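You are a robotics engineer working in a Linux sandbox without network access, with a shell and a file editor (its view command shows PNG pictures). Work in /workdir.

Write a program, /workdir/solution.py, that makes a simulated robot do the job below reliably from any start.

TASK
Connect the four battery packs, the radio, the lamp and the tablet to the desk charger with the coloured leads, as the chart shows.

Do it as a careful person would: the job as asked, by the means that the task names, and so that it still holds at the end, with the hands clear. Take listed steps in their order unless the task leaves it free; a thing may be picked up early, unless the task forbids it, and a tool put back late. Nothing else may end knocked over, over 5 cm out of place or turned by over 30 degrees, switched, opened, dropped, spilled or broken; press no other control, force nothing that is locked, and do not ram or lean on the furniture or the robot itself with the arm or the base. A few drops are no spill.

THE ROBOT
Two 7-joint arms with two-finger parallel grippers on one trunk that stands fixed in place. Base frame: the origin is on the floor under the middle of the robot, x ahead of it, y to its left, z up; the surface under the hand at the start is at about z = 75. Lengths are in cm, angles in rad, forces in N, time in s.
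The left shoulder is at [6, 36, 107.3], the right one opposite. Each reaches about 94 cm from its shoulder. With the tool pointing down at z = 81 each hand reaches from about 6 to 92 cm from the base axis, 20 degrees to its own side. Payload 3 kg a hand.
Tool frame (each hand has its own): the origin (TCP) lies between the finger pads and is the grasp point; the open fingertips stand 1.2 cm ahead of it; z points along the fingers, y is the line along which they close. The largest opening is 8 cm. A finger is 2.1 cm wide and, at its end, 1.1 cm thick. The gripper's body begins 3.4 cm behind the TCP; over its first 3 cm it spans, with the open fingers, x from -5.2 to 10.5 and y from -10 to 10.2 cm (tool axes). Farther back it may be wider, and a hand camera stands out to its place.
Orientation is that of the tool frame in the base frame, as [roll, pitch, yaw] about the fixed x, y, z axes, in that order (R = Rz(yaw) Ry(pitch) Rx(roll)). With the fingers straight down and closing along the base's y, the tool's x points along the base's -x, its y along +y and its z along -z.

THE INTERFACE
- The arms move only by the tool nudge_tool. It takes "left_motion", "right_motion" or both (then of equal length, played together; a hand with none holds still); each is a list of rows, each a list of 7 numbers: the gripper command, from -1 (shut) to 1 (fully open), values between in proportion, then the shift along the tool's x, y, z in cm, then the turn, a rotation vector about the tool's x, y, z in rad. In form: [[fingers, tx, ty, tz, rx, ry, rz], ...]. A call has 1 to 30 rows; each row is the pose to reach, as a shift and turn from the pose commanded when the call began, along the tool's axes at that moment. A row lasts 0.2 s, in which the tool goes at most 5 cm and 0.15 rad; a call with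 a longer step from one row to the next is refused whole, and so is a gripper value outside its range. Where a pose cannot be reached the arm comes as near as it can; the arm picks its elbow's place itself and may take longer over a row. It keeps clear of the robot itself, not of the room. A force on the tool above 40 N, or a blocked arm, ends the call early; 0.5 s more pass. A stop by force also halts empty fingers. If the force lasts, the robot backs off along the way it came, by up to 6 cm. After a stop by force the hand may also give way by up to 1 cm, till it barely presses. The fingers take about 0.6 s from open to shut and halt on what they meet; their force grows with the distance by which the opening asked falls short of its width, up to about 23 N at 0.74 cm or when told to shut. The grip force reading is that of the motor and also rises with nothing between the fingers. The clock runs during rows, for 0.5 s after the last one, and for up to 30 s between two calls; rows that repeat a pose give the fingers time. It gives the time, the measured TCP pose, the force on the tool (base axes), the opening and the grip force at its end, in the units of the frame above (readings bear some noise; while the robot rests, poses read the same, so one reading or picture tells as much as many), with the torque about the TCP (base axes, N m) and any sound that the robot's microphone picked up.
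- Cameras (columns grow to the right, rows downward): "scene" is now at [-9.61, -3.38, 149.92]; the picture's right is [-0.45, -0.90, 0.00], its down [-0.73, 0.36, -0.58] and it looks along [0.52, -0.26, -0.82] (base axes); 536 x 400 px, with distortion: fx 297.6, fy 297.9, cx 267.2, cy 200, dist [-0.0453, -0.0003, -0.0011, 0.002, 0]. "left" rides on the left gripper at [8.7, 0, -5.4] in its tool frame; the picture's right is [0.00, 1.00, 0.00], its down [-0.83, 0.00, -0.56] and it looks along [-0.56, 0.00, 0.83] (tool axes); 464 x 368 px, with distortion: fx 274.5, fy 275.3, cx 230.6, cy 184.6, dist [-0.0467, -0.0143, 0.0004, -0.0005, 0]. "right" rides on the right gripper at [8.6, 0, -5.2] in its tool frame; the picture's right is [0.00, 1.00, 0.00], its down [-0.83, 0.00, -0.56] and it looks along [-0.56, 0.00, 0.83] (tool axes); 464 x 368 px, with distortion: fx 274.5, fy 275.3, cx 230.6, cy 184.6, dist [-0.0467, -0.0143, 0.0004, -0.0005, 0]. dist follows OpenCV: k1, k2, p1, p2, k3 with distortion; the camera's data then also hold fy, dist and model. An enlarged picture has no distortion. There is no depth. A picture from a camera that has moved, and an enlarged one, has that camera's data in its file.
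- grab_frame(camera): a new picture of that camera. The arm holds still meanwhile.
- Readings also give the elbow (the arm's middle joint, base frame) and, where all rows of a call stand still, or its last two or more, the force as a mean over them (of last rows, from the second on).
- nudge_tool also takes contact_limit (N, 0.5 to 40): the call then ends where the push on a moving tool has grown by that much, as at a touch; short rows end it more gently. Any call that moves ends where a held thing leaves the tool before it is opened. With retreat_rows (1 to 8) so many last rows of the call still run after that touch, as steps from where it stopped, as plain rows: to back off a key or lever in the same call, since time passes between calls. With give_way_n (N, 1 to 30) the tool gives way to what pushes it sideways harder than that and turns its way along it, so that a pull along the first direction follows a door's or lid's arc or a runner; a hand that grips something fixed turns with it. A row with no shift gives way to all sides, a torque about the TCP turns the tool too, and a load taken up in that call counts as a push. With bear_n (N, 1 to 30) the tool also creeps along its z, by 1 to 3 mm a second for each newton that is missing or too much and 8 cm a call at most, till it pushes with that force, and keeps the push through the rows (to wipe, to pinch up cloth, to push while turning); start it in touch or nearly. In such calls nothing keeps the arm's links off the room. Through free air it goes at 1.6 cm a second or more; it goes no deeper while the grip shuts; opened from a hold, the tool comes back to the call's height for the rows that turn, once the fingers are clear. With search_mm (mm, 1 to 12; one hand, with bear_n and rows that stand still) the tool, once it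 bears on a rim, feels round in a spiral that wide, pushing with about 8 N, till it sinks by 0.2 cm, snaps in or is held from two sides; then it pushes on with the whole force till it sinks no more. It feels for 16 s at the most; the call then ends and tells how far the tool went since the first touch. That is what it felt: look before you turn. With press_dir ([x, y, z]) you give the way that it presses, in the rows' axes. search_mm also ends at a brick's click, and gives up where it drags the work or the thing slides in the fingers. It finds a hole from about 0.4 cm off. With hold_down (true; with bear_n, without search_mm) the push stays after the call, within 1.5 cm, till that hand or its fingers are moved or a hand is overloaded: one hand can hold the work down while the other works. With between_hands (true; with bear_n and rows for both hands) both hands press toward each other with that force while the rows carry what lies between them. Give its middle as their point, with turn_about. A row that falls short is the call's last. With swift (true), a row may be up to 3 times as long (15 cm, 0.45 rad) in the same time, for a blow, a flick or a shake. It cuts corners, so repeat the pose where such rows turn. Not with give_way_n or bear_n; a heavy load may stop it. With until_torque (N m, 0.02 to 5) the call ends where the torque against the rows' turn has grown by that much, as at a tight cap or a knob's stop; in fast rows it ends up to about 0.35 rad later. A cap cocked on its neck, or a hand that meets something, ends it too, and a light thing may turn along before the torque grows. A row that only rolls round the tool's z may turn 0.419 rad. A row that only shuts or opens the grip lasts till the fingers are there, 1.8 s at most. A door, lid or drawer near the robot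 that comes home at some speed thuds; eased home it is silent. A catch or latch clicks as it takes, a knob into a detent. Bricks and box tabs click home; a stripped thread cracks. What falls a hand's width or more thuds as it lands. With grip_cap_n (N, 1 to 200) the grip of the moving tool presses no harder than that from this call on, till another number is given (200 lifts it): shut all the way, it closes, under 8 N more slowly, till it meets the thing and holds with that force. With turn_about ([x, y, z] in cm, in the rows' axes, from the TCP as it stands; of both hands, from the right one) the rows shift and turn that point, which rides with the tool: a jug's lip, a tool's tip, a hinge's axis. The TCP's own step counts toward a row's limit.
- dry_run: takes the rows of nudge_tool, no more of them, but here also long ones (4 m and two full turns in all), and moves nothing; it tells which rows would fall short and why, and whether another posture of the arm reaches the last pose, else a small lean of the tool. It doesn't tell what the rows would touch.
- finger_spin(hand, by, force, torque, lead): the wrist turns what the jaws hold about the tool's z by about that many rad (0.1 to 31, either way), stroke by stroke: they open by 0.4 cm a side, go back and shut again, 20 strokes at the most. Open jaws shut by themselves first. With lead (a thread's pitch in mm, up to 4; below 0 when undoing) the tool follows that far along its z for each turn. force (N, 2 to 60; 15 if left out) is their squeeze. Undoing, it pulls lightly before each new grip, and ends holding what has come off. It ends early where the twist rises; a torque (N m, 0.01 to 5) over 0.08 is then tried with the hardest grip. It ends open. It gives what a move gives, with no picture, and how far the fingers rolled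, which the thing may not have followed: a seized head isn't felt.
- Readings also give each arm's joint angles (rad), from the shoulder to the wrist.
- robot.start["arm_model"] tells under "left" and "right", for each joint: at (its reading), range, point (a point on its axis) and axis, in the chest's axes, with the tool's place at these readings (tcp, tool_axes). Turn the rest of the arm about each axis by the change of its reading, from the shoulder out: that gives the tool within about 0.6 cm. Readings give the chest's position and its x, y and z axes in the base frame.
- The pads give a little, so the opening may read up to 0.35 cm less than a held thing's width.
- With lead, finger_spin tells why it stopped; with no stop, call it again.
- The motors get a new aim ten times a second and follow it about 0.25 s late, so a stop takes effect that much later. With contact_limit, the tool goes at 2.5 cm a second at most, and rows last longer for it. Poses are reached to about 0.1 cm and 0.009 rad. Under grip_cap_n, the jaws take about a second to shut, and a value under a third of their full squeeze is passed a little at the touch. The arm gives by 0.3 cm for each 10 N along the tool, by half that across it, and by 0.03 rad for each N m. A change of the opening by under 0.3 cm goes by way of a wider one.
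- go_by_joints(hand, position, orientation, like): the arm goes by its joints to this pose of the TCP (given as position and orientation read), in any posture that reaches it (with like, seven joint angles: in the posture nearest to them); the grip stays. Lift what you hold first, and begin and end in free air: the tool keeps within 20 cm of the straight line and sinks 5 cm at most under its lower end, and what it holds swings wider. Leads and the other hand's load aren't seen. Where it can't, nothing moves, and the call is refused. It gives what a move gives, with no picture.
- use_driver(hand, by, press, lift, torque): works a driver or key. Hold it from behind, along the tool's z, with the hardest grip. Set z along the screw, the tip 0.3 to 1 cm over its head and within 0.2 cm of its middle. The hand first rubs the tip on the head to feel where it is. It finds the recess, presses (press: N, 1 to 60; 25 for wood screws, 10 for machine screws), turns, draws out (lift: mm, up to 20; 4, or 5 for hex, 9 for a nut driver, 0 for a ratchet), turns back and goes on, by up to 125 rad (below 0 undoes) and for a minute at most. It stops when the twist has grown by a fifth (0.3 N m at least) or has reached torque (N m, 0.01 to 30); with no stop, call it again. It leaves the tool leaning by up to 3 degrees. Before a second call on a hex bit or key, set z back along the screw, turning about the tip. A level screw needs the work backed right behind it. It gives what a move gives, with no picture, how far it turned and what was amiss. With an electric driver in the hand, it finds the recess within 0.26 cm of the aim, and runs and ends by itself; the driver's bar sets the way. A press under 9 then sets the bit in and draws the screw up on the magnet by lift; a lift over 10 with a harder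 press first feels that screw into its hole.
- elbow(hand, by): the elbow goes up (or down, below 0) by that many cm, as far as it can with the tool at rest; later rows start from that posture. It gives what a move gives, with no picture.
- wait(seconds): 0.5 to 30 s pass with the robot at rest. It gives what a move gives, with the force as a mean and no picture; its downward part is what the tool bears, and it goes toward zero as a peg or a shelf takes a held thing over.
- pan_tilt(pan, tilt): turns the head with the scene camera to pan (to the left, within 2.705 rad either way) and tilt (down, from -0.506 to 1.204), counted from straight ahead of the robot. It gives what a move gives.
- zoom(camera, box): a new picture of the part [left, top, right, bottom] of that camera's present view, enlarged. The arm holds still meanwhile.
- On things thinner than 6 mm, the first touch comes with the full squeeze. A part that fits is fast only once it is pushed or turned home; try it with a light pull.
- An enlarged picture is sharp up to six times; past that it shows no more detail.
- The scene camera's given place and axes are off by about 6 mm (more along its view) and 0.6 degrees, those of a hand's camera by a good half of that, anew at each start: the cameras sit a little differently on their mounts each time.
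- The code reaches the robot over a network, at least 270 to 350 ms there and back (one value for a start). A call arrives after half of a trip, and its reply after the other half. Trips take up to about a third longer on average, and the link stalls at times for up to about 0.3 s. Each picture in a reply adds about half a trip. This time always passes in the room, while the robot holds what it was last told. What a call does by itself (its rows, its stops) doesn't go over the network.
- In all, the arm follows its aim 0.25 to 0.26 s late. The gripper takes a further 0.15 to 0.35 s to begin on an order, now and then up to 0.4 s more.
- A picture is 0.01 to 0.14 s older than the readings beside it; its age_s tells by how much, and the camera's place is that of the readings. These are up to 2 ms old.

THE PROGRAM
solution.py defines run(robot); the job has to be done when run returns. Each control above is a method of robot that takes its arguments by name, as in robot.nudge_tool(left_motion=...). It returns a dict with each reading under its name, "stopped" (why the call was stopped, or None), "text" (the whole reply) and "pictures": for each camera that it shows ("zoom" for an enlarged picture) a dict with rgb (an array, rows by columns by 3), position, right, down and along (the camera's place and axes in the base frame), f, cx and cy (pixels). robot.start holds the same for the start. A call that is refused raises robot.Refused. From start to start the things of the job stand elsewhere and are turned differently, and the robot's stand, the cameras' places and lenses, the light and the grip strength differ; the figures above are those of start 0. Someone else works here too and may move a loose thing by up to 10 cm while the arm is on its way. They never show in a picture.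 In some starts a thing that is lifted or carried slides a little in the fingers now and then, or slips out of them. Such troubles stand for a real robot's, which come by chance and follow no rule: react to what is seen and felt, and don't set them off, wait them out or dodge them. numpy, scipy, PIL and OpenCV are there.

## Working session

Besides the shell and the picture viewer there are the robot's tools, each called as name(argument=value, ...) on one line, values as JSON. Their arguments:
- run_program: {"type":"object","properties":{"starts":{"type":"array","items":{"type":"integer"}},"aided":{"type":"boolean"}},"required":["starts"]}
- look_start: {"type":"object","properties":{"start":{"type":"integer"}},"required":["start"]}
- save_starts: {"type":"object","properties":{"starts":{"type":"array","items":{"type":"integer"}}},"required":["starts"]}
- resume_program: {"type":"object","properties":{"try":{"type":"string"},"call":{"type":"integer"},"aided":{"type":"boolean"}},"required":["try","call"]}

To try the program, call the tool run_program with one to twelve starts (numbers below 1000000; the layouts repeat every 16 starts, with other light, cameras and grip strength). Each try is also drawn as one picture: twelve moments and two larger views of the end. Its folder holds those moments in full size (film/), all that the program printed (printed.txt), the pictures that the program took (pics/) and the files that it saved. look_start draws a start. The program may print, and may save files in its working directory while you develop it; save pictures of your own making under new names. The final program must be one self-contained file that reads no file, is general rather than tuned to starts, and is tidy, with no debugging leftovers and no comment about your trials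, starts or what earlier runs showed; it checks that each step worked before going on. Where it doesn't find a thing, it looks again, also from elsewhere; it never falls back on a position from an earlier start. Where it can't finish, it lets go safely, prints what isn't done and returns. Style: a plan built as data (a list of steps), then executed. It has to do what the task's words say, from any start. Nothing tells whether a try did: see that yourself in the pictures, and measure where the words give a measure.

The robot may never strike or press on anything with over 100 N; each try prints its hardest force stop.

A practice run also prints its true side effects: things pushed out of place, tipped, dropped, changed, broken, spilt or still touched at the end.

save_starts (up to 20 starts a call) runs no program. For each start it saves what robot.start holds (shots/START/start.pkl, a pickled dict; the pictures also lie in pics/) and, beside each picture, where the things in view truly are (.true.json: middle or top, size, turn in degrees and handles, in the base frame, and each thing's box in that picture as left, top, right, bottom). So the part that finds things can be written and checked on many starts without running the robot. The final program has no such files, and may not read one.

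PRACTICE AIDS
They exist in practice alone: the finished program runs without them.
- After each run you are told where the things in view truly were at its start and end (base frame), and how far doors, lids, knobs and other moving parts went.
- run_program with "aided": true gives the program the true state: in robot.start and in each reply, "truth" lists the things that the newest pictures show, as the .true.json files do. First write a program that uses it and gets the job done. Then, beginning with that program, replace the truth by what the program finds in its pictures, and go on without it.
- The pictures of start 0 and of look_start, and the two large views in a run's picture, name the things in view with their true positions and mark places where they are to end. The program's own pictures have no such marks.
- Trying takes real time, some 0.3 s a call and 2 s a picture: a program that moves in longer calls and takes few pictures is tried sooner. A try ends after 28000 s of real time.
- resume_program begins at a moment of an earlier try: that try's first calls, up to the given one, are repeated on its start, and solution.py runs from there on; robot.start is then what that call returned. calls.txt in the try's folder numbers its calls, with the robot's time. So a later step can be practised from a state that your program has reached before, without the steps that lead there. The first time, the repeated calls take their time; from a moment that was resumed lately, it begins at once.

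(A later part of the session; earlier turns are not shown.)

```bash
cd /workdir && cat src/60_plan.py src/45_grasp.py
```

```text
# ---------------------------------------------------------------- the plan

Step = namedtuple("Step", "action socket")
ROUNDS = 7


def order_ends(worker, colour):
    """The lead's two sockets in the order that disturbs its other end least; round plugs may swap sockets."""
    desk, lying = worker.desk, worker.desk.lying
    sockets = worker.loose(colour)
    if sum(socket in lying for socket in sockets) < 2:
        return sorted(sockets, key=lambda socket: socket not in lying)
    plugs = [lying[socket] for socket in sockets]
    options = []
    for pairing in (plugs, plugs[::-1]) if plugs[0].kind == "round" else (plugs,):
        for (first, plug), (second, other) in itertools.permutations(zip(sockets, pairing)):
            goal = desk.sockets[first]
            before, between, after = plug.middle[1] - other.middle[1], goal[1] - other.middle[1], goal[1] - desk.sockets[second][1]
            cost = 2 * (before * between < 0) + 0.7 * (between * after < 0) + max(0, abs(between) - 15) / 6
            cost += 3 * (before * between < 0 and between * after < 0)
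            cost += (abs(between) < 3) * (6 if other.middle[0] > desk.face - 8 else 1.5)
            grasps = plan_grasp(desk, plug, first), plan_grasp(desk, left_lying(other, goal), second)
            cost += (grasps[0].cost if grasps[0] else 50) + (grasps[1].cost if grasps[1] else 5)
            options.append((cost, {first: plug, second: other}))
    log("ENDS", colour, [(round(float(c), 1), [(s, round(float(p.middle[1]), 1)) for s, p in o.items()]) for c, o in options])  #DBG
    best = min(options, key=lambda option: option[0])[1]
    lying.update(best)
    return list(best)


def hindrance(worker, earlier, later):
    """How much harder it is to take up a lead that lies under a later one."""
    desk = worker.desk
    cost = min(3, np.sum(desk.cuts(earlier) & (desk.leads[later] > 0.6)) / 12)
    for plug in filter(None, map(worker.desk.lying.get, worker.loose(earlier))):
        zone = plug.front + grid(np.linspace(-3, 0.5, 15), np.linspace(-1.8, 1.8, 19), 0) @ plug.axes.T
        cost += 10 * desk.look_up(desk.leads[later], zone).mean()
    return cost


def order_leads(worker):
    """The open leads in the order in which the fewest plugs have to make way for the others' loops."""
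    colours = worker.open_leads()
    pairs = list(itertools.permutations(colours, 2))
    hindrances = {pair: hindrance(worker, *pair) for pair in pairs}
    depths = {(earlier, socket): worker.in_the_way(socket, [worker.sockets_for(earlier)])
              for earlier, later in pairs for socket in worker.loose(later)}
    sockets = {colour: worker.loose(colour) for colour in colours}

    def cost(order):
        retreats = [max(depths[earlier, socket] for earlier in order[:number])
                    for number, colour in enumerate(order) if number for socket in sockets[colour]]
        return sum(1 + retreat / 6 for retreat in retreats if retreat > 0) + sum(map(hindrances.get, itertools.combinations(order, 2)))

    order = min(itertools.permutations(colours), key=cost)
    log("ORDER", order, round(float(cost(order)), 1), {p: round(float(hindrances[p]), 1) for p in itertools.combinations(order, 2) if hindrances[p] > 0.3})  #DBG
    return order


def plan_parking(worker):
    """A step for each plug that would get under the loop of an earlier lead; the farthest back go first."""
    worker.order = order_leads(worker)
    sockets = [socket for colour in worker.order for socket in worker.loose(colour)
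               if worker.in_the_way(socket, worker.leads_before(colour)) > 0]
    sockets.sort(key=lambda socket: worker.desk.lying[socket].middle[0])
    log("PARK", [(s, worker.colour_of[s], round(float(worker.in_the_way(s, worker.leads_before(worker.colour_of[s]))), 1)) for s in sockets])  #DBG
    return [Step(Worker.park, socket) for socket in sockets]


def plan_leads(worker):
    """For each open socket, lead by lead: clear the place for the lead's loop, then put the plug in."""
    worker.order = order_leads(worker)
    sockets = [socket for colour in worker.order for socket in order_ends(worker, colour)]
    log("PLAN", sockets)  #DBG
    return [Step(action, socket) for socket in sockets for action in (Worker.make_way, Worker.plug_in)]


def plan_pressing(worker):
    """A step for each plug that sits askew in its socket, unless it was pressed twice already."""
    return [Step(Worker.press_home, socket) for socket in worker.askew if worker.pressed.count(socket) < 2]


def execute(worker, plan):
    """Does the steps in their order; breaks off if a plug is heard to come out of its socket."""
    for step in plan:
        if worker.hand.heard_pop:
            return
        try:
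            step.action(worker, step.socket)
        except Trouble as trouble:
            print(f"{step.socket}: {trouble}")
            log("GAVE UP", step, trouble)  #DBG


def run(robot):
    worker = Worker(robot)
    try:
        worker.make_room()
        worker.survey()
        for _ in range(ROUNDS):
            if worker.open_leads():
                for planner in (plan_parking, plan_leads):
                    worker.find_plugs()
                    execute(worker, planner(worker))
            elif plan_pressing(worker):
                execute(worker, plan_pressing(worker))
            else:
                break
            worker.inspect()
    except (Trouble, robot.Refused) as trouble:
        print("Stopped:", trouble)
        log(traceback.format_exc())  #DBG
    with contextlib.suppress(Trouble):
        worker.withdraw()
    plugged = worker.desk.plugged if worker.desk else {}
    missing = [socket for socket in PLUG_FOR
               if socket not in plugged or misfit(worker.askew.get(socket, plugged[socket]), plugged[socket]) > 2]
    print("Not plugged in, or not fully: " + ", ".join(missing) if missing else "All leads are connected.")
    log("END", missing)  #DBG
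# ---------------------------------------------------------------- grasps

Grasp = namedtuple("Grasp", "position rotation opening cost")

WEAK_PATCH, FIRM_PATCH, REGRASP_COST, HOPELESS, OVER_CABLES, OVER_TABLE = 0.25, 0.42, 2.5, 9.0, 0.45, 0.1

# spare opening and the hand's shift to the left; the wide ones sweep a plug away from the wall as they shut
JAWS = ((0.55, 0), (1.2, 0), (1.2, 0.3), (1.2, -0.3), (2.0, 0.6), (2.0, -0.6), (3.4, 1.3), (4.8, 2.0), (6.2, 2.7))


def choices(turns, pitches, rolls, backs, lifts):
    """Rows of: turn against the plug, pitch, roll, TCP behind the plug's front, fingertips' lift, and JAWS."""
    return np.array([(*hold, *jaws) for *hold, jaws in itertools.product(turns, pitches, rolls, backs, lifts, JAWS)])


PLUG_CHOICES = choices(np.linspace(-0.6, 0.6, 9), (-0.3, 0, 0.2, 0.35, 0.48, 0.55),
                       (0, 0.08, -0.08, 0.15, -0.15, 0.28, -0.28), (1.0, 1.85, 2.05, 2.3), (0, OVER_CABLES))
CABLE_CHOICES = choices(np.linspace(-0.8, 0.8, 9), (-0.25, 0, 0.15, 0.3), (0,), (1.4,), (0,))


def tip_depth(pitch):
    """How far the fingertips' lowest corner is below the TCP."""
    return PAD_HALF_WIDTH * np.abs(np.sin(pitch)) + PAD_REACH * np.cos(pitch)


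def patch(held):
    """The area in which each pad touches the held plug."""
    steps = (np.arange(20) + 0.5) / 20
    side = held.front + grid(-steps * held.length, 0, (steps - 0.5) * held.height) @ held.axes.T
    return np.mean((np.abs(side[..., 0]) < PAD_HALF_WIDTH) & (np.abs(side[..., 2]) < PAD_REACH)) * held.length * held.height


def clutter(desk, plug):
    """Maps of what is in the fingers' way: cables low enough to pass over, and what stands higher."""
    low, high = np.zeros((2, *desk.table.shape[:2]), np.float32)
    part = desk.around(plug.middle, 10)
    along, aside, _ = np.moveaxis((desk.table[part] - plug.front) @ level(plug.yaw), -1, 0)
    fringe = (np.abs(aside) < plug.width / 2 + 0.3) & (along < 1.2) & (along > -4.2)
    body = (np.abs(aside) < plug.width / 2 - 0.15) & (along < -0.15) & (along > 0.15 - plug.length)
    for colour, lead in desk.leads.items():
        itself = fringe if colour == plug.colour else fringe & ~body & (colour == "black")
        lead = np.clip(2 * lead[part] - 0.5, 0, 1) * ~itself
        low[part] = np.maximum(low[part], lead)
        high[part] = np.maximum(high[part], ndimage.grey_dilation(np.maximum(ndimage.grey_opening(lead, 7), lead * body), 3))
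    for other in desk.lying.values():
        if np.linalg.norm(other.middle - plug.middle) > 1:
            high[part] = np.maximum(high[part], np.linalg.norm((desk.table[part] - other.point(other.tip / 2))[..., :2], axis=-1) < 0.6)
    for seated in desk.plugged.values():
        offset = desk.table[part] - seated.front
        high[part] = np.maximum(high[part], 4 * ((np.abs(offset[..., 1]) < 0.6) & (offset[..., 0] > -8)))
    return low, high


def hand_poses(desk, plug, rows):
    """The hand's positions, rotations and openings for these choices."""
    turn, pitch, roll, back, lift, spare, aside = rows.T
    yaw, grip = plug.yaw + turn, plug.point(-1.4)
    openings = plug.width + spare + 2.0 * np.abs(np.sin(turn)) + plug.height * np.abs(np.sin(roll - plug.roll)) / 2
    lowest = desk.top + OVER_TABLE + lift + tip_depth(pitch) + (openings / 2 + FINGER_THICKNESS) * np.abs(np.sin(roll))
    heights = np.maximum(lowest, grip[2] - plug.height / 2 + tip_depth(pitch) - 0.2)
    sideways = aside + (heights - grip[2]) * np.tan(roll)
    positions = grip - (back - 1.4)[:, None] * heading(yaw) + sideways[:, None] * heading(yaw + np.pi / 2)
    positions[:, 2] = heights
    return positions, attitude(yaw, pitch, roll), openings


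def cheapest(desk, plug, rows, cost):
    """The best of the choices that leave the hand room, once what is in the fingers' way is counted; or None."""
    turn, _, roll, _, lift, spare, aside = rows.T
    positions, rotations, openings = hand_poses(desk, plug, rows)
    tilt, fold = np.clip(plug.roll, -0.3, 0.3) * plug.tilted, spare_fold(positions, rotations)
    raised = lift + (plug.width + 1.5 + 2 * np.maximum(0, aside * np.sign(roll))) * np.abs(roll) - 5 * np.maximum(0, tilt * roll)
    possible = (openings <= 8) & (np.abs(plug.yaw + turn) < 2.2) & (raised <= max(0, plug.height - 0.4)) & (fold > 0)
    cramped = np.maximum(0, 9 - fold) ** 2 * (0.1 if plug.kind == "cable" else 0.025)
    cost = np.where(possible, cost + 1.5 * np.abs(turn) + 4 * turn ** 2 + 6 * np.abs(roll - tilt) + lift + cramped
                    + 0.3 * np.abs(spare - 1.2) + 0.4 * (spare < 1) + 0.3 * np.abs(aside), np.inf)
    low, high = clutter(desk, plug)
    x, y = grid(np.linspace(-1, 1, 9) * PAD_HALF_WIDTH, np.linspace(-1, 1, 25), 0).reshape(-1, 3).T[:2]
    best, order = None, np.argsort(cost)
    for some in np.split(order, np.arange(250, len(order), 250)):
        bound = best.cost if best else HOPELESS
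        if cost[some[0]] > bound:
            break
        hull = hull_points(positions[some], rotations[some]).min(1)
        keep = (hull[:, 2] > desk.top + 0.4) & (hull[:, 1] > desk.wall + 0.45) & (spare_reach(positions[some], rotations[some]) > 0)
        some, close = some[keep], hull[keep, 2] < desk.top + 1.3
        span = openings[some, None] / 2 + FINGER_THICKNESS + 0.15
        tips = np.stack(np.broadcast_arrays(x, y * span, PAD_REACH), -1) @ rotations[some].transpose(0, 2, 1) + positions[some, None]
        above = tips[..., 2] - desk.top
        in_the_way = desk.look_up(low, tips) * np.where(above < OVER_CABLES + 0.05, 1, 0.1) + 2 * desk.look_up(high, tips) * (above < 1.5)
        total = cost[some] + 0.4 * close + 16 * span[:, 0] * in_the_way.mean(1)
        some, total = some[total < bound], total[total < bound]
        if len(some):
            total[desk.room(positions[some], rotations[some], openings[some]) < 0.3] = np.inf
            if np.isfinite(total.min()):
                n = some[total.argmin()]
                best = Grasp(positions[n], rotations[n], openings[n], total.min())
                chosen = rows[n]  #DBG
    log("    grasp", plug, (chosen.round(2).tolist(), round(float(best.cost), 2)) if best else None)  #DBG
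    return best


@functools.cache
def hold_costs(desk, kind, socket, tilted, slope):
    """For each of PLUG_CHOICES, how badly the plug would then sit in the fingers for this socket, if there is one."""
    plug = Plug(None, kind, np.zeros(3), level(0, slope))
    _, pitch, roll, back, lift, _, _ = PLUG_CHOICES.T
    holds, which = np.unique(np.c_[pitch, back, lift + np.abs(roll) * (0.5 if tilted else plug.width + 1.5) / 2], axis=0, return_inverse=True)
    extra = []
    for tilt, behind, above in holds:
        position = plug.point(-1.4) + (1.4 - behind, 0, tip_depth(tilt) + OVER_TABLE + above - plug.height / 2)
        held = plug.seen_from(position, attitude(0, tilt))
        area = patch(held)
        lean = None if area < FIRM_PATCH + 0.05 else desk.way_in(held, socket) if socket else 0
        extra.append(np.inf if area < WEAK_PATCH else REGRASP_COST if lean is None else 0.15 * lean)
    unusual = 0.8 * np.abs(pitch - slope - (0.35 if socket else 0.2)) + 0.8 * (pitch < 0) + 0.5 * np.abs(back - 1.85)
    return np.array(extra)[which.ravel()] + unusual


def plan_grasp(desk, plug, socket, misses=0, most_pitch=np.inf):
    """The best way to take a plug for this socket, or None; after a miss the choice is varied."""
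    cost = hold_costs(desk, plug.kind, socket, plug.tilted, int(plug.pitch / 0.15) * 0.15)
    cost = np.where(PLUG_CHOICES[:, 1] <= most_pitch, cost, np.inf)
    chance = np.random.default_rng(misses)
    for column in PLUG_CHOICES.T if misses else ():
        values, which = np.unique(column, return_inverse=True)
        cost += 0.5 * chance.random(len(values))[which]
    return cheapest(desk, plug, PLUG_CHOICES, cost)


def trace_cable(desk, plug):
    """Points on a plug's lead, how clearly each is seen, and how far along the lead it is from the plug's middle."""
    lead = ndimage.uniform_filter(desk.leads[plug.colour], 3)[::2, ::2]
    points = np.r_[[plug.middle * (1, 1, 0) + desk.top * UP], desk.table[::2, ::2][lead > 0.4]]
    tree = cKDTree(points)
    return points, np.r_[0, lead[lead > 0.4]], dijkstra(tree.sparse_distance_matrix(tree, 1.3).tocsr(), indices=0)


def threaded(desk, plug, colours):
    """How far from a plug its cable comes out from under leads of these colours; 0 if none lies on it near the plug."""
    points, _, along = trace_cable(desk, plug)
    over = desk.cuts(plug.colour) & (sum(desk.leads[colour] for colour in colours) > 0.6)
    under = along[desk.look_up(ndimage.uniform_filter(over * 121.0, 11), points) > 6]
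    return under[under < 13].max() if np.any(under < 8.5) else 0


def hemmed_in(desk, plug, colours):
    """Whether a lead of these colours lies so close beside a plug that the fingers would take it along."""
    zone = plug.front + grid(np.arange(-2.9, -0.8, 0.1), np.linspace(-1, 1, 25) * (plug.width / 2 + 0.6), 0) @ level(plug.yaw).T
    return any(np.mean(desk.look_up(desk.leads[colour], zone) > 0.6) > 0.1 for colour in colours)


def cable_pieces(desk, plug, beyond):
    """Pieces of a plug's cable, each with its distance from the plug's middle and the heading that leads there."""
    points, clearness, along = trace_cable(desk, plug)
    for distance in range(max(4, int(beyond + 2.5)), 23):
        ring = np.abs(along - distance) < 0.3
        if ring.any():
            near = np.linalg.norm(points - points[np.argmax(ring * clearness)], axis=1) < 1.1
            if np.ptp(along[near]) > 1.2:
                toward = (along[near].mean() - along[near]) @ points[near]
                yaw = np.arctan2(toward[1], toward[0])
                facing = np.arctan(np.tan(yaw))
                front = points[near].mean(0) + CABLE_RADIUS * UP + 1.4 * heading(facing)
                yield distance, yaw, Plug(plug.colour, "cable", front, level(facing))


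def plan_drag(desk, plug, anchor, misses=0, beyond=0):
    """Where to pinch a plug's cable, `beyond` what lies on it, and the poses that draw the plug into the open; or None."""
    cost, chance = 2 * np.abs(CABLE_CHOICES[:, 1]), np.random.default_rng(misses)
    pinches = [(cheapest(desk, piece, CABLE_CHOICES, cost + 0.2 * distance + chance.random() * min(3, misses)), distance, yaw)
               for distance, yaw, piece in cable_pieces(desk, plug, beyond)]
    pinches = [pinch for pinch in pinches if pinch[0]]
    ends = desk.spots(29, 2.0)
    for grasp, distance, yaw in sorted(pinches, key=lambda pinch: pinch[0].cost)[:3]:
        toward = (plug.middle - ends) * (1, 1, 0)
        far, yaws = np.linalg.norm(toward, axis=1), np.arctan2(toward[:, 1], toward[:, 0])
        cost = desk.crowding(plug.colour, ends + distance * heading(yaws)) + 0.1 * far + 5 * np.maximum(0, np.abs(yaws) - 1)
        bends = np.angle(np.exp(1j * (yaws - yaw)))
        if beyond:
            cost += 1.5 * np.maximum(0, distance + beyond + 4.5 - far) + 4 * np.maximum(0, np.abs(bends) - 0.5)
        cost[(far < distance + 3.5) | (spare_fold(ends, attitude()) < 9)] = np.inf
        if anchor is not None:
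            cost[np.linalg.norm(ends - anchor, axis=1) > CABLE_LENGTH - distance] = np.inf
        start = grasp.position + 1.2 * UP, grasp.rotation
        facing = np.arctan2(-grasp.rotation[0, 1], grasp.rotation[1, 1])
        for n in np.argsort(cost)[:min(40, np.isfinite(cost).sum())]:
            turned = np.clip(facing + bends[n], -1.5, 1.5)
            poses = [start] + poses_along(start, [(np.r_[ends[n, :2], start[0][2]], attitude(turned))], 1.0)
            if desk.room(*map(np.array, zip(*poses)), np.zeros(len(poses))).min() > 0.3:
                log("    drag", beyond, distance, grasp.position, "->", ends[n], round(float(turned), 2), round(float(cost[n]), 1))  #DBG
                return grasp, poses, plug.at(ends[n] + (distance + plug.length / 2) * heading(yaws[n]), level(yaws[n]))
    return None


def plan_press(desk, plug, socket):
    """For a plug askew in its socket: the hand's rotation, its opening and position astride the cable, and one in line."""
    mouth, boot = desk.sockets[socket], plug.point(-plug.length - BOOT_LENGTH)
    yaw, pitch, roll = grid((0, -0.06, -0.12), (0, 0.15, 0.3, 0.45, 0.55), (0, 0.12, 0.2, 0.28)).reshape(-1, 3).T
    rotations, aside = attitude(yaw, pitch, roll), (boot - mouth)[1]
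    pressing = mouth - (plug.length, 0, 0.2) - rotations @ (-PAD_HALF_WIDTH, 0, PAD_REACH)
    in_line = pressing - FORWARD * (0.5 + max(0, mouth[0] - plug.front[0]))
    astride, opening = in_line + aside / 2 * LEFT, abs(aside) + 1.2
    distant = [other for other in desk.plugged.values() if abs(other.front[1] - mouth[1]) > 5]
    room = np.minimum(*(desk.room(at, rotations, np.full(len(at), opening), distant) for at in (pressing, astride)))
    possible = (room > 0.25) & (spare_reach(pressing, rotations) > 0.5)
    if not possible.any():
        raise Trouble("its plug sits askew, out of the hand's reach")
    best = np.argmin(np.where(possible, 3 * np.abs(yaw) + pitch + roll - np.minimum(room, 0.6), np.inf))
    log("    press", plug, yaw[best], pitch[best], roll[best], round(float(room[best]), 2), round(float(opening), 2))  #DBG
    return rotations[best], opening, astride[best], in_line[best]


def left_lying(plug, anchor):
    """Roughly how a plug will lie once the other end of its lead is at `anchor`."""
    apart = plug.middle[1] - anchor[1]
    share = np.clip((abs(apart) - 10) / 22, 0, 1)
    yaw = (1 - share) * plug.yaw + share * np.copysign(1.35, apart)
    return plug.at(plug.middle + heading(yaw) * plug.length / 2, level(yaw))
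```

```bash
cd /workdir && sed -n 286,345p src/50_job.py && cat tr.sh ev.sh mv.sh
```

```text
        self.held = held.at(held.point(-1.4) * (1, 0, 1) + 1.4 * along, np.c_[along, LEFT, np.cross(along, LEFT)])
        self.held.spin = np.pi / 4 * (hand.width > plug.width + 0.1)
        back = max(0, plug.point(plug.tip)[0] - (desk.face - 4))
        hand.move(hand.aim[0] + 1.3 * UP, hand.aim[0] + (-back, 0, 1.8), step=0.5, rest=0, contact_limit=SNAG_FORCE)
        if self.anchor(socket) is None and (misses > 1 or self.in_the_way(socket, self.connected()) > 1):
            self.free_lead(socket)

    def approach(self, plug, goal, misses):
        """Brings the hand over a plug, with less pitch if the arm is cramped; gives the grasp and the pitch allowed."""
        for most_pitch in (0.6, 0.25, 0.1, -0.1):
            grasp = plan_grasp(self.desk, plug, goal, misses, most_pitch)
            if grasp:
                with contextlib.suppress(Awkward):
                    self.hover(grasp)
                    return grasp, most_pitch
        raise Blocked("the plug lies out of the hand's reach")

    def turn_over(self, socket, plug, attempt):
        """Gets a plug that the fingers hold on its side to lie flat: takes the twist out of its cable, or tips it over."""
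        hand, anchor = self.hand, self.anchor(socket)
        if anchor is None or attempt % 3 == 2:
            return self.topple(plug, (-1) ** attempt)
        log("UNTWIST")  #DBG
        self.held = plug.seen_from(hand.position, hand.rotation)
        hand.shift(1.8 * UP, step=0.5, rest=0, contact_limit=SNAG_FORCE)
        self.put_down(socket, anchor - (18, np.copysign(12, plug.middle[1] - anchor[1]), 0))

    def topple(self, plug, side):
        """Opens the fingers and tips over the plug between them."""
        hand, desk = self.hand, self.desk
        log("TOPPLE")  #DBG
        hand.grip(plug.width + 1)
        lowest = finger_points(*hand.aim, hand.width)[:, 2].min()
        start = hand.aim[0] + (desk.top + 0.65 * plug.width - lowest) * UP
        sweep = side * (hand.width / 2 + 1.2) * hand.rotation[:, 1] * (1, 1, 0)
        end = start + sweep if desk.room(start + sweep, hand.rotation, hand.width) > 0.2 else start - sweep
        hand.move(start, end, step=0.4, contact_limit=SNAG_FORCE)

    def free_lead(self, socket):
        """Lifts the held plug high, so that its lead slips out from under others."""
        hand, desk = self.hand, self.desk
        log("FREE")  #DBG
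        low = self.upright(hand.aim[0] + 4 * FORWARD)
        self.carry(socket, *low)
        tilted = desk.off_the_wall(low[0] + 2 * UP, attitude(0, np.clip(self.held_pitch() + 0.1, 0, 0.45)))
        with contextlib.suppress(Awkward):
            hand.reach(low, tilted, low[0] + FREEING_LIFT * UP, step=2.0, contact_limit=SNAG_FORCE)
            hand.move(tilted, low, step=1.5)
        self.check_hold()

    def hover(self, grasp, then=()):
        if not self.travel(grasp.position + HOVER * UP, grasp.rotation, opening=grasp.opening, then=[grasp.position, *then]):
            raise Trouble("the hand didn't get over the plug")

    def close_on(self, grasp, width, excess=0.1):
        """Comes down around a plug or cable of that width and shuts the fingers; true if they hold just that."""
        hand = self.hand
        hand.move((grasp.position + HOVER * UP, grasp.rotation), grasp.position + 1.5 * UP, opening=grasp.opening, step=1.2, rest=2)
        if hand.settle(grasp.position + 0.25 * UP, step=0.2, contact_limit=2.5):
            hand.settle(grasp.position, step=0.07, contact_limit=2.5)
#!/bin/bash
# tr.sh run : trouble summary per start
for d in runs/$1_start*; do echo "== ${d#runs/}: $(grep -c DONE $d/log.txt) done, $(grep -c 'STEP slide' $d/log.txt) parks; $(awk '/^STEP/{st=$2" "$3" "$4} /^TROUBLE|^CAUGHT|^UNTWIST|^FREE|^TOPPLE|^MAKE WAY|^UNWIND|^GAVE|heard: pop|leant|blocked/{s=$0; if (s ~ /heard: pop/) s="POP"; gsub(/TROUBLE |the /,"",s); if (st!=last) printf "\n   %d %s: ", NR, st; last=st; printf "%s; ", substr(s,1,26)}' $d/log.txt | cut -c1-${2:-330})"; done
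#!/bin/bash
# ev.sh run_start from to : events without moves
sed -n "$2,$3p" runs/$1/log.txt | grep -vE "^ +[0-9]+s |cand|swing|touch off|PIC|CHECK|second look|held |patch|pushed" | sed 's/ \+/ /g; s/ypr \[ \?\([-0-9.]*\) [^]]*\]/y\1/g' | cut -c1-${4:-200}
#!/bin/bash
# mv.sh run_start from to : events with moves, short
sed -n "$2,$3p" runs/$1/log.txt | grep -vE "cand|touch off" | sed 's/ \+/ /g; s/err \[[^]]*\]//; s/stopped in row.*/STOP/; s/ypr \[ \?\([-0-9.]*\) [^]]*\]/y\1/g' | cut -c1-${4:-170}
```

run_program(starts=[236,237,238,239,240,241,242,243,244,245,246,248])

```text
start 236: the program ran to its end; ended at 1215 s after 492 calls; force stops 0; side effects: none; picture: runs/033_start236/film.png
truly, at the start (base frame, cm): yellow charging lead middle [40.7, 6.9, 75.2]; yellow barrel plug middle [52.6, 10.1, 75.5], turned -86.0 degrees; yellow barrel plug middle [52.9, 5.4, 75.5], turned -86.0 degrees; black charging lead middle [35.2, -8.7, 75.2]; black barrel plug middle [47.5, -8.1, 75.5], turned -99.0 degrees; black barrel plug middle [46.8, -12.9, 75.5], turned -99.0 degrees; red charging lead middle [35.9, -20.4, 75.2]; red barrel plug middle [47.6, -16.9, 75.5], turned -85.0 degrees; red barrel plug middle [48.1, -21.6, 75.5], turned -85.0 degrees; blue charging lead middle [42.7, -33.6, 75.2]; blue barrel plug middle [54.3, -32.6, 75.5], turned -84.0 degrees; blue barrel plug middle [54.8, -37.3, 75.5], turned -83.0 degrees; green charging lead middle [35.9, -38.2, 75.2]; green flat plug middle [48.2, -37.7, 75.4], turned -99.0 degrees; green small plug middle [47.4, -42.4, 75.4], turned -99.0 degrees; orange charging lead middle [32.9, -47.7, 75.2]
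truly, at the end (base frame, cm): yellow charging lead middle [44.9, -13.2, 76.8]; yellow barrel plug middle [55.3, -20.3, 78.5], turned -90.0 degrees; yellow barrel plug middle [55.3, -6.5, 78.5], turned -90.0 degrees; black charging lead middle [43.9, -6.8, 76.4]; black barrel plug middle [55.3, 0.3, 78.6], turned -90.0 degrees; black barrel plug middle [55.3, -14.5, 78.6], turned -90.0 degrees; red charging lead middle [44.6, -13.6, 76.5]; red barrel plug middle [55.3, -3.1, 78.6], turned -90.0 degrees; red barrel plug middle [55.3, -23.2, 78.6], turned -90.0 degrees; blue charging lead middle [46.0, -6.7, 77.5]; blue barrel plug middle [55.3, -17.4, 78.6], turned -90.0 degrees; blue barrel plug middle [55.3, 3.7, 78.6], turned -90.0 degrees; green charging lead middle [45.9, -46.3, 76.7]; green flat plug middle [55.3, -32.9, 78.6], turned -90.0 degrees; green small plug middle [55.2, -60.6, 78.6], turned -95.0 degrees; orange charging lead middle [45.2, -39.4, 76.5]
All leads are connected.

start 237: the program ran to its end; ended at 2602 s after 1147 calls; force stops 0; side effects: none; picture: runs/033_start237/film.png
truly, at the start (base frame, cm): yellow charging lead middle [54.9, 9.8, 75.2]; yellow barrel plug middle [67.1, 12.1, 75.5], turned -91.0 degrees; yellow barrel plug middle [67.0, 7.3, 75.5], turned -91.0 degrees; black charging lead middle [54.1, 3.4, 75.2]; black barrel plug middle [66.4, 3.8, 75.5], turned -99.0 degrees; black barrel plug middle [65.6, -0.9, 75.5], turned -99.0 degrees; red charging lead middle [55.4, -4.7, 76.5]; red barrel plug middle [67.4, -2.7, 75.5], turned -103.0 degrees; red barrel plug middle [67.1, -7.5, 75.5], turned -46.0 degrees; blue charging lead middle [54.4, -9.7, 75.3]; blue barrel plug middle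 [65.9, -14.3, 75.5], turned -125.0 degrees; blue barrel plug middle [63.1, -18.2, 75.5], turned -123.0 degrees; green charging lead middle [56.8, -29.5, 75.2]; green flat plug middle [69.0, -28.0, 75.4], turned -94.0 degrees; green small plug middle [68.6, -32.8, 75.4], turned -94.0 degrees; orange charging lead middle [52.5, -44.0, 75.2]
truly, at the end (base frame, cm): yellow charging lead middle [64.9, -3.5, 77.0]; yellow barrel plug middle [75.3, -10.3, 78.6], turned -90.0 degrees; yellow barrel plug middle [75.3, 3.5, 78.6], turned -90.0 degrees; black charging lead middle [64.1, 4.3, 76.5]; black barrel plug middle [75.3, 10.3, 78.6], turned -90.0 degrees; black barrel plug middle [75.3, -4.4, 78.6], turned -91.0 degrees; red charging lead middle [64.6, -3.5, 76.8]; red barrel plug middle [75.3, 6.9, 78.6], turned -90.0 degrees; red barrel plug middle [75.3, -13.2, 78.6], turned -90.0 degrees; blue charging lead middle [65.5, 2.9, 77.6]; blue barrel plug middle [75.3, -7.4, 78.6], turned -91.0 degrees; blue barrel plug middle [75.3, 13.7, 78.6], turned -90.0 degrees; green charging lead middle [65.8, -36.9, 76.7]; green flat plug middle [75.3, -22.9, 78.6], turned -90.0 degrees; green small plug middle [75.1, -50.5, 78.6], turned -96.0 degrees; orange flat plug middle [75.2, -17.2, 78.6], turned -85.0 degrees
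pack 2: its plug wasn't found
pack 3: its plug wasn't found
pack 4: its plug wasn't found
pack 2: its plug wasn't found
pack 3: its plug wasn't found
pack 4: its plug wasn't found
pack 2: its plug wasn't found

start 238: the program ran to its end; ended at 1950 s after 840 calls; force stops 0; side effects: none; picture: runs/033_start238/film.png
truly, at the start (base frame, cm): yellow charging lead middle [29.6, 4.8, 75.2]; yellow barrel plug middle [39.1, 11.1, 75.5], turned -69.0 degrees; yellow barrel plug middle [42.1, 8.2, 75.5], turned -73.0 degrees; black charging lead middle [31.9, -0.7, 76.4]; black barrel plug middle [43.7, 2.8, 75.7], turned -73.0 degrees; black barrel plug middle [43.9, -2.0, 75.5], turned -100.0 degrees; red charging lead middle [41.8, -0.8, 75.2]; red barrel plug middle [53.2, 3.5, 75.5], turned -80.0 degrees; red barrel plug middle [54.1, -1.2, 75.5], turned -80.0 degrees; blue charging lead middle [38.6, -17.9, 75.2]; blue barrel plug middle [50.6, -15.0, 75.5], turned -87.0 degrees; blue barrel plug middle [50.8, -19.7, 75.5], turned -87.0 degrees; green charging lead middle [39.1, -27.9, 75.2]; green flat plug middle [50.9, -24.6, 75.4], turned -86.0 degrees; green small plug middle [51.1, -29.4, 75.4], turned -86.0 degrees; orange charging lead middle [31.2, -36.0, 75.2]
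truly, at the end (base frame, cm): yellow charging lead middle [44.6, -3.9, 77.1]; yellow barrel plug middle [55.3, -10.3, 78.6], turned -90.0 degrees; yellow barrel plug middle [55.3, 3.5, 78.6], turned -90.0 degrees; black charging lead middle [44.6, -0.2, 76.6]; black barrel plug middle [55.3, 10.2, 78.6], turned -86.0 degrees; black barrel plug middle [55.3, -4.5, 78.6], turned -82.0 degrees; red charging lead middle [44.6, -3.0, 76.3]; red barrel plug middle [55.3, 6.9, 78.6], turned -90.0 degrees; red barrel plug middle [55.3, -13.2, 78.6], turned -90.0 degrees; blue charging lead middle [44.5, 3.4, 77.0]; blue barrel plug middle [55.3, 13.7, 78.5], turned -90.0 degrees; blue barrel plug middle [55.3, -7.4, 78.6], turned -103.0 degrees; green charging lead middle [46.0, -36.6, 76.5]; green flat plug middle [55.3, -22.9, 78.6], turned -90.0 degrees; green small plug middle [55.2, -50.7, 78.6], turned -90.0 degrees; orange charging lead middle [45.1, -29.2, 76.6]
pack 4: its plug wasn't found
All leads are connected.

start 239: the program ran to its end; ended at 1829 s after 741 calls; force stops 0; side effects: none; picture: runs/033_start239/film.png
truly, at the start (base frame, cm): yellow charging lead middle [50.8, 4.5, 75.2]; yellow barrel plug middle [63.0, 6.4, 75.5], turned -93.0 degrees; yellow barrel plug middle [62.8, 1.6, 75.5], turned -93.0 degrees; black charging lead middle [47.0, -8.7, 75.4]; black barrel plug middle [57.9, -2.8, 75.6], turned -70.0 degrees; black barrel plug middle [59.1, -7.3, 75.6], turned -71.0 degrees; red charging lead middle [52.8, -8.5, 75.2]; red barrel plug middle [64.2, -13.2, 75.5], turned -125.0 degrees; red barrel plug middle [61.5, -17.1, 75.5], turned -123.0 degrees; blue charging lead middle [47.7, -24.4,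 75.2]; blue barrel plug middle [59.6, -21.3, 75.5], turned -86.0 degrees; blue barrel plug middle [59.9, -26.1, 75.5], turned -86.0 degrees; green charging lead middle [44.4, -33.8, 75.3]; green flat plug middle [56.9, -33.6, 75.4], turned -96.0 degrees; green small plug middle [55.4, -38.2, 75.5], turned -101.0 degrees; orange charging lead middle [51.9, -33.5, 75.4]
truly, at the end (base frame, cm): yellow charging lead middle [55.3, -7.3, 76.5]; yellow barrel plug middle [65.3, -15.3, 78.6], turned -90.0 degrees; yellow barrel plug middle [65.3, -1.5, 78.6], turned -90.0 degrees; black charging lead middle [54.1, -3.3, 76.2]; black barrel plug middle [65.3, 5.3, 78.6], turned -89.0 degrees; black barrel plug middle [65.3, -9.5, 78.5], turned -91.0 degrees; red charging lead middle [57.2, -7.8, 77.4]; red barrel plug middle [65.3, 1.9, 78.6], turned -90.0 degrees; red barrel plug middle [65.3, -18.2, 78.6], turned -90.0 degrees; blue charging lead middle [55.9, -3.6, 77.2]; blue barrel plug middle [65.3, -12.4, 78.6], turned -90.0 degrees; blue barrel plug middle [65.3, 8.6, 78.6], turned -86.0 degrees; green charging lead middle [56.0, -42.0, 76.7]; green flat plug middle [65.3, -27.9, 78.6], turned -90.0 degrees; green small plug middle [65.2, -55.7, 78.6], turned -90.0 degrees; orange charging lead middle [55.5, -34.4, 76.1]
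All leads are connected.

start 240: the program ran to its end; ended at 1443 s after 612 calls; force stops 0; side effects: none; picture: runs/033_start240/film.png
truly, at the start (base frame, cm): yellow charging lead middle [34.5, 1.0, 75.2]; yellow barrel plug middle [46.7, 2.2, 75.5], turned -95.0 degrees; yellow barrel plug middle [46.3, -2.6, 75.5], turned -95.0 degrees; black charging lead middle [41.4, -8.7, 75.2]; black barrel plug middle [52.7, -3.7, 75.5], turned -77.0 degrees; black barrel plug middle [53.8, -8.4, 75.5], turned -77.0 degrees; red charging lead middle [37.9, -17.7, 75.2]; red barrel plug middle [49.4, -13.0, 75.5], turned -79.0 degrees; red barrel plug middle [50.1, -17.8, 75.5], turned -80.0 degrees; blue charging lead middle [32.5, -24.7, 75.3]; blue barrel plug middle [44.0, -26.0, 75.5], turned -111.0 degrees; blue barrel plug middle [44.0, -30.7, 75.5], turned -111.0 degrees; green charging lead middle [41.9, -33.6, 75.2]; green flat plug middle [54.1, -35.8, 75.4], turned -111.0 degrees; green small plug middle [52.2, -40.2, 75.4], turned -112.0 degrees; orange charging lead middle [33.3, -44.0, 75.2]
truly, at the end (base frame, cm): yellow charging lead middle [44.9, -13.3, 77.0]; yellow barrel plug middle [55.3, -20.3, 78.6], turned -90.0 degrees; yellow barrel plug middle [55.3, -6.5, 78.6], turned -90.0 degrees; black charging lead middle [43.9, -7.4, 76.5]; black barrel plug middle [55.3, 0.3, 78.6], turned -90.0 degrees; black barrel plug middle [55.3, -14.5, 78.6], turned -90.0 degrees; red charging lead middle [44.5, -13.6, 76.7]; red barrel plug middle [55.3, -3.1, 78.6], turned -90.0 degrees; red barrel plug middle [55.3, -23.2, 78.5], turned -90.0 degrees; blue charging lead middle [46.4, -6.9, 77.2]; blue barrel plug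 middle [55.3, -17.4, 78.6], turned -90.0 degrees; blue barrel plug middle [55.3, 3.7, 78.6], turned -90.0 degrees; green charging lead middle [46.0, -46.6, 76.5]; green flat plug middle [55.3, -32.9, 78.6], turned -89.0 degrees; green small plug middle [55.2, -60.7, 78.6], turned -90.0 degrees; orange charging lead middle [45.1, -39.4, 76.8]
All leads are connected.

start 241: the program ran to its end; ended at 1504 s after 643 calls; force stops 0; side effects: none; picture: runs/033_start241/film.png
truly, at the start (base frame, cm): yellow charging lead middle [43.0, 9.7, 75.2]; yellow barrel plug middle [55.3, 9.3, 75.5], turned -103.0 degrees; yellow barrel plug middle [54.2, 4.6, 75.5], turned -103.0 degrees; black charging lead middle [44.7, -13.6, 75.3]; black barrel plug middle [54.5, -6.2, 75.5], turned -63.0 degrees; black barrel plug middle [56.7, -10.5, 75.5], turned -63.0 degrees; red charging lead middle [33.1, -19.1, 75.3]; red barrel plug middle [45.1, -14.5, 75.5], turned -75.0 degrees; red barrel plug middle [44.5, -19.1, 75.6], turned -69.0 degrees; blue charging lead middle [41.2, -23.9, 75.3]; blue barrel plug middle [52.0, -20.5, 75.5], turned -86.0 degrees; blue barrel plug middle [54.2, -24.5, 75.5], turned -83.0 degrees; green charging lead middle [40.3, -37.5, 75.2]; green flat plug middle [52.5, -35.7, 75.4], turned -93.0 degrees; green small plug middle [52.1, -40.5, 75.4], turned -93.0 degrees; orange charging lead middle [35.2, -54.0, 75.2]
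truly, at the end (base frame, cm): yellow charging lead middle [44.8, -12.8, 76.9]; yellow barrel plug middle [55.3, -20.3, 78.6], turned -90.0 degrees; yellow barrel plug middle [55.3, -6.5, 78.6], turned -90.0 degrees; black charging lead middle [44.0, -6.1, 76.5]; black barrel plug middle [55.3, 0.3, 78.6], turned -90.0 degrees; black barrel plug middle [55.3, -14.5, 78.6], turned -91.0 degrees; red charging lead middle [44.5, -13.5, 76.8]; red barrel plug middle [55.3, -3.1, 78.6], turned -90.0 degrees; red barrel plug middle [55.3, -23.2, 78.5], turned -90.0 degrees; blue charging lead middle [46.5, -7.3, 76.9]; blue barrel plug middle [55.3, -17.4, 78.6], turned -90.0 degrees; blue barrel plug middle [55.3, 3.7, 78.6], turned -90.0 degrees; green charging lead middle [45.9, -46.7, 76.9]; green flat plug middle [55.3, -32.9, 78.6], turned -90.0 degrees; green small plug middle [55.2, -60.7, 78.6], turned -90.0 degrees; orange charging lead middle [45.1, -39.5, 76.8]
All leads are connected.

start 242: the program ran to its end; ended at 1366 s after 553 calls; force stops 0; side effects: none; picture: runs/033_start242/film.png
truly, at the start (base frame, cm): yellow charging lead middle [48.9, 5.9, 75.2]; yellow barrel plug middle [60.7, 9.4, 75.5], turned -85.0 degrees; yellow barrel plug middle [61.1, 4.6, 75.5], turned -85.0 degrees; black charging lead middle [56.6, 0.9, 75.2]; black barrel plug middle [69.1, 2.8, 75.5], turned -106.0 degrees; black barrel plug middle [67.8, -1.9, 75.5], turned -106.0 degrees; red charging lead middle [57.1, -18.4, 75.2]; red barrel plug middle [66.8, -10.9, 75.5], turned -64.0 degrees; red barrel plug middle [69.0, -15.2, 75.5], turned -64.0 degrees; blue charging lead middle [56.5, -33.5, 75.6]; blue barrel plug middle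 [66.7, -26.7, 75.5], turned -72.0 degrees; blue barrel plug middle [68.2, -31.3, 75.5], turned -72.0 degrees; green charging lead middle [50.0, -29.6, 75.2]; green flat plug middle [61.7, -33.3, 75.4], turned -118.0 degrees; green small plug middle [59.3, -37.4, 75.4], turned -118.0 degrees; orange charging lead middle [45.2, -42.3, 75.2]
truly, at the end (base frame, cm): yellow charging lead middle [60.0, -8.2, 76.7]; yellow barrel plug middle [70.3, -15.3, 78.6], turned -89.0 degrees; yellow barrel plug middle [70.3, -1.5, 78.6], turned -90.0 degrees; black charging lead middle [59.0, -2.9, 76.5]; black barrel plug middle [70.3, 5.3, 78.6], turned -90.0 degrees; black barrel plug middle [70.3, -9.5, 78.6], turned -90.0 degrees; red charging lead middle [59.6, -8.8, 76.7]; red barrel plug middle [70.3, 1.9, 78.6], turned -90.0 degrees; red barrel plug middle [70.3, -18.2, 78.6], turned -89.0 degrees; blue charging lead middle [60.2, -3.0, 78.2]; blue barrel plug middle [70.3, -12.4, 78.6], turned -90.0 degrees; blue barrel plug middle [70.3, 8.7, 78.6], turned -90.0 degrees; green charging lead middle [61.0, -41.6, 76.7]; green flat plug middle [70.3, -27.9, 78.6], turned -90.0 degrees; green small plug middle [70.2, -55.7, 78.6], turned -90.0 degrees; orange charging lead middle [60.2, -34.3, 76.4]
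All leads are connected.

start 243: the program ran to its end; ended at 1392 s after 573 calls; force stops 0; side effects: none; picture: runs/033_start243/film.png
truly, at the start (base frame, cm): yellow charging lead middle [44.7, 19.7, 75.4]; yellow barrel plug middle [57.0, 20.3, 75.5], turned -97.0 degrees; yellow barrel plug middle [56.4, 15.7, 75.5], turned -105.0 degrees; black charging lead middle [44.4, 14.0, 75.2]; black barrel plug middle [55.2, 8.4, 75.5], turned -122.0 degrees; black barrel plug middle [52.4, 4.6, 75.5], turned -126.0 degrees; red charging lead middle [40.2, 0.6, 75.2]; red barrel plug middle [52.5, -0.3, 75.5], turned -106.0 degrees; red barrel plug middle [51.2, -5.0, 75.5], turned -106.0 degrees; blue charging lead middle [45.3, -9.3, 75.2]; blue barrel plug middle [57.6, -10.1, 75.5], turned -105.0 degrees; blue barrel plug middle [56.4, -14.7, 75.5], turned -105.0 degrees; green charging lead middle [35.9, -25.0, 75.3]; green flat plug middle [46.5, -19.0, 75.4], turned -68.0 degrees; green small plug middle [48.2, -23.4, 75.4], turned -72.0 degrees; orange charging lead middle [37.5, -30.3, 75.2]
truly, at the end (base frame, cm): yellow charging lead middle [50.0, 2.1, 76.7]; yellow barrel plug middle [60.3, -5.3, 78.6], turned -90.0 degrees; yellow barrel plug middle [60.3, 8.5, 78.6], turned -90.0 degrees; black charging lead middle [49.2, 8.9, 76.3]; black barrel plug middle [60.3, 15.3, 78.5], turned -90.0 degrees; black barrel plug middle [60.3, 0.5, 78.6], turned -90.0 degrees; red charging lead middle [49.6, 1.4, 76.6]; red barrel plug middle [60.3, 11.9, 78.6], turned -90.0 degrees; red barrel plug middle [60.3, -8.2, 78.6], turned -89.0 degrees; blue charging lead middle [51.3, 8.1, 77.1]; blue barrel plug middle [60.3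, -2.4, 78.6], turned -90.0 degrees; blue barrel plug middle [60.3, 18.7, 78.5], turned -90.0 degrees; green charging lead middle [51.0, -31.5, 76.7]; green flat plug middle [60.3, -17.9, 78.6], turned -90.0 degrees; green small plug middle [60.2, -45.7, 78.6], turned -90.0 degrees; orange charging lead middle [50.2, -24.5, 76.5]
All leads are connected.

start 244: the program ran to its end; ended at 1417 s after 582 calls; force stops 0; side effects: none; picture: runs/033_start244/film.png
truly, at the start (base frame, cm): yellow charging lead middle [48.3, -2.7, 75.2]; yellow barrel plug middle [60.3, 0.4, 75.5], turned -86.0 degrees; yellow barrel plug middle [60.6, -4.4, 75.5], turned -86.0 degrees; black charging lead middle [50.5, -10.8, 75.2]; black barrel plug middle [62.7, -9.7, 75.5], turned -96.0 degrees; black barrel plug middle [62.2, -14.5, 75.5], turned -96.0 degrees; red charging lead middle [50.4, -20.7, 75.2]; red barrel plug middle [62.6, -21.7, 75.5], turned -106.0 degrees; red barrel plug middle [61.3, -26.3, 75.5], turned -106.0 degrees; blue charging lead middle [48.4, -29.2, 75.2]; blue barrel plug middle [61.0, -30.0, 75.5], turned -95.0 degrees; blue barrel plug middle [59.3, -33.6, 75.5], turned -102.0 degrees; green charging lead middle [51.3, -38.4, 75.2]; green flat plug middle [63.5, -40.7, 75.4], turned -107.0 degrees; green small plug middle [61.5, -44.9, 75.4], turned -113.0 degrees; orange charging lead middle [45.8, -57.5, 75.4]
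truly, at the end (base frame, cm): yellow charging lead middle [60.0, -18.4, 76.9]; yellow barrel plug middle [70.3, -25.3, 78.6], turned -90.0 degrees; yellow barrel plug middle [70.3, -11.5, 78.6], turned -90.0 degrees; black charging lead middle [58.9, -12.1, 76.4]; black barrel plug middle [70.3, -4.7, 78.5], turned -90.0 degrees; black barrel plug middle [70.3, -19.5, 78.6], turned -90.0 degrees; red charging lead middle [59.5, -18.5, 76.6]; red barrel plug middle [70.3, -8.1, 78.6], turned -90.0 degrees; red barrel plug middle [70.3, -28.2, 78.5], turned -90.0 degrees; blue charging lead middle [61.3, -11.9, 77.1]; blue barrel plug middle [70.3, -22.4, 78.5], turned -90.0 degrees; blue barrel plug middle [70.3, -1.3, 78.6], turned -90.0 degrees; green charging lead middle [61.0, -51.6, 76.4]; green flat plug middle [70.3, -37.9, 78.6], turned -90.0 degrees; green small plug middle [70.2, -65.7, 78.6], turned -90.0 degrees; orange charging lead middle [61.7, -43.2, 77.7]
All leads are connected.

start 245: the program ran to its end; ended at 1503 s after 604 calls; force stops 0; side effects: none; picture: runs/033_start245/film.png
truly, at the start (base frame, cm): yellow charging lead middle [33.9, -7.7, 75.2]; yellow barrel plug middle [46.2, -8.1, 75.6], turned -106.0 degrees; yellow barrel plug middle [45.0, -13.0, 75.6], turned -99.0 degrees; black charging lead middle [47.1, -8.5, 75.2]; black barrel plug middle [58.5, -3.6, 75.5], turned -78.0 degrees; black barrel plug middle [59.4, -8.3, 75.5], turned -78.0 degrees; red charging lead middle [45.7, -16.5, 75.2]; red barrel plug middle [57.7, -13.8, 75.5], turned -89.0 degrees; red barrel plug middle [57.8, -18.6, 75.5], turned -89.0 degrees; blue charging lead middle [40.7, -25.0, 75.2]; blue barrel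 plug middle [52.4, -28.8, 75.5], turned -120.0 degrees; blue barrel plug middle [50.0, -33.0, 75.5], turned -120.0 degrees; green charging lead middle [41.6, -48.5, 75.2]; green flat plug middle [52.2, -42.2, 75.4], turned -70.0 degrees; green small plug middle [53.7, -46.7, 75.4], turned -70.0 degrees; orange charging lead middle [46.1, -56.1, 75.2]
truly, at the end (base frame, cm): yellow charging lead middle [49.8, -18.5, 76.9]; yellow barrel plug middle [60.3, -25.3, 78.5], turned -90.0 degrees; yellow barrel plug middle [60.3, -11.5, 78.6], turned -90.0 degrees; black charging lead middle [48.9, -11.8, 76.5]; black barrel plug middle [60.3, -4.7, 78.6], turned -90.0 degrees; black barrel plug middle [60.3, -19.5, 78.6], turned -90.0 degrees; red charging lead middle [49.5, -18.1, 76.4]; red barrel plug middle [60.3, -8.1, 78.6], turned -90.0 degrees; red barrel plug middle [60.3, -28.2, 78.6], turned -89.0 degrees; blue charging lead middle [51.2, -12.0, 77.2]; blue barrel plug middle [60.3, -22.4, 78.6], turned -90.0 degrees; blue barrel plug middle [60.3, -1.3, 78.6], turned -90.0 degrees; green charging lead middle [51.0, -51.5, 76.7]; green flat plug middle [60.3, -37.9, 78.6], turned -90.0 degrees; green small plug middle [60.2, -65.7, 78.6], turned -90.0 degrees; orange charging lead middle [50.2, -44.5, 76.5]
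All leads are connected.

start 246: the program ran to its end; ended at 1403 s after 582 calls; force stops 0; side effects: none; picture: runs/033_start246/film.png
truly, at the start (base frame, cm): yellow charging lead middle [36.6, 10.0, 75.2]; yellow barrel plug middle [48.9, 8.7, 75.5], turned -108.0 degrees; yellow barrel plug middle [47.4, 4.1, 75.5], turned -108.0 degrees; black charging lead middle [46.7, -5.4, 75.2]; black barrel plug middle [58.8, -2.9, 75.5], turned -90.0 degrees; black barrel plug middle [58.9, -7.7, 75.5], turned -90.0 degrees; red charging lead middle [42.4, -13.7, 75.2]; red barrel plug middle [54.6, -13.0, 75.5], turned -98.0 degrees; red barrel plug middle [54.0, -17.7, 75.5], turned -98.0 degrees; blue charging lead middle [44.2, -31.3, 75.3]; blue barrel plug middle [55.6, -27.1, 75.5], turned -81.0 degrees; blue barrel plug middle [56.4, -31.9, 75.5], turned -81.0 degrees; green charging lead middle [35.3, -27.2, 75.2]; green flat plug middle [47.3, -24.3, 75.4], turned -87.0 degrees; green small plug middle [47.4, -29.1, 75.4], turned -87.0 degrees; orange charging lead middle [43.8, -42.3, 75.2]
truly, at the end (base frame, cm): yellow charging lead middle [49.7, -7.4, 76.7]; yellow barrel plug middle [60.3, -15.3, 78.6], turned -89.0 degrees; yellow barrel plug middle [60.3, -1.5, 78.5], turned -90.0 degrees; black charging lead middle [48.9, -2.2, 76.4]; black barrel plug middle [60.3, 5.3, 78.6], turned -90.0 degrees; black barrel plug middle [60.3, -9.5, 78.6], turned -89.0 degrees; red charging lead middle [50.3, -9.4, 76.7]; red barrel plug middle [60.3, 1.9, 78.5], turned -90.0 degrees; red barrel plug middle [60.3, -18.2, 78.6], turned -89.0 degrees; blue charging lead middle [50.2, -2.7, 78.0]; blue barrel plug middle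 [60.3, -12.4, 78.6], turned -90.0 degrees; blue barrel plug middle [60.3, 8.7, 78.5], turned -90.0 degrees; green charging lead middle [51.0, -42.3, 76.7]; green flat plug middle [60.3, -27.9, 78.6], turned -90.0 degrees; green small plug middle [60.2, -55.7, 78.6], turned -90.0 degrees; orange charging lead middle [50.1, -34.4, 76.8]
All leads are connected.

start 248: the program ran to its end; ended at 1411 s after 604 calls; force stops 0; side effects: none; picture: runs/033_start248/film.png
truly, at the start (base frame, cm): yellow charging lead middle [45.0, 11.6, 75.3]; yellow barrel plug middle [56.6, 15.7, 75.5], turned -82.0 degrees; yellow barrel plug middle [57.3, 11.0, 75.6], turned -82.0 degrees; black charging lead middle [40.8, -6.2, 74.9]; black barrel plug middle [53.5, -3.3, 75.5], turned -87.0 degrees; black barrel plug middle [52.1, -9.6, 75.6], turned -89.0 degrees; red charging lead middle [54.6, 7.0, 75.2]; red barrel plug middle [66.4, 3.5, 75.5], turned -118.0 degrees; red barrel plug middle [64.1, -0.8, 75.5], turned -118.0 degrees; blue charging lead middle [51.9, -9.0, 75.2]; blue barrel plug middle [64.0, -8.4, 75.5], turned -101.0 degrees; blue barrel plug middle [63.7, -13.4, 75.5], turned -96.0 degrees; green charging lead middle [51.9, -22.8, 75.3]; green flat plug middle [62.9, -19.6, 75.4], turned -97.0 degrees; green small plug middle [64.8, -24.5, 75.4], turned -87.0 degrees; orange charging lead middle [44.6, -24.9, 75.2]
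truly, at the end (base frame, cm): yellow charging lead middle [59.0, 2.5, 76.5]; yellow barrel plug middle [70.3, 8.5, 78.6], turned -90.0 degrees; yellow barrel plug middle [70.3, -5.3, 78.6], turned -90.0 degrees; black charging lead middle [60.2, 8.2, 76.9]; black barrel plug middle [70.3, 0.5, 78.6], turned -91.0 degrees; black barrel plug middle [70.3, 15.3, 78.6], turned -90.0 degrees; red charging lead middle [59.5, 1.8, 76.4]; red barrel plug middle [70.3, 11.9, 78.6], turned -90.0 degrees; red barrel plug middle [70.3, -8.2, 78.5], turned -91.0 degrees; blue charging lead middle [60.7, 7.6, 77.7]; blue barrel plug middle [70.3, -2.4, 78.6], turned -90.0 degrees; blue barrel plug middle [70.3, 18.7, 78.5], turned -90.0 degrees; green charging lead middle [60.9, -31.8, 76.5]; green flat plug middle [70.2, -18.0, 78.5], turned -86.0 degrees; green small plug middle [70.2, -45.7, 78.6], turned -90.0 degrees; orange charging lead middle [60.2, -24.3, 76.6]
All leads are connected.
```

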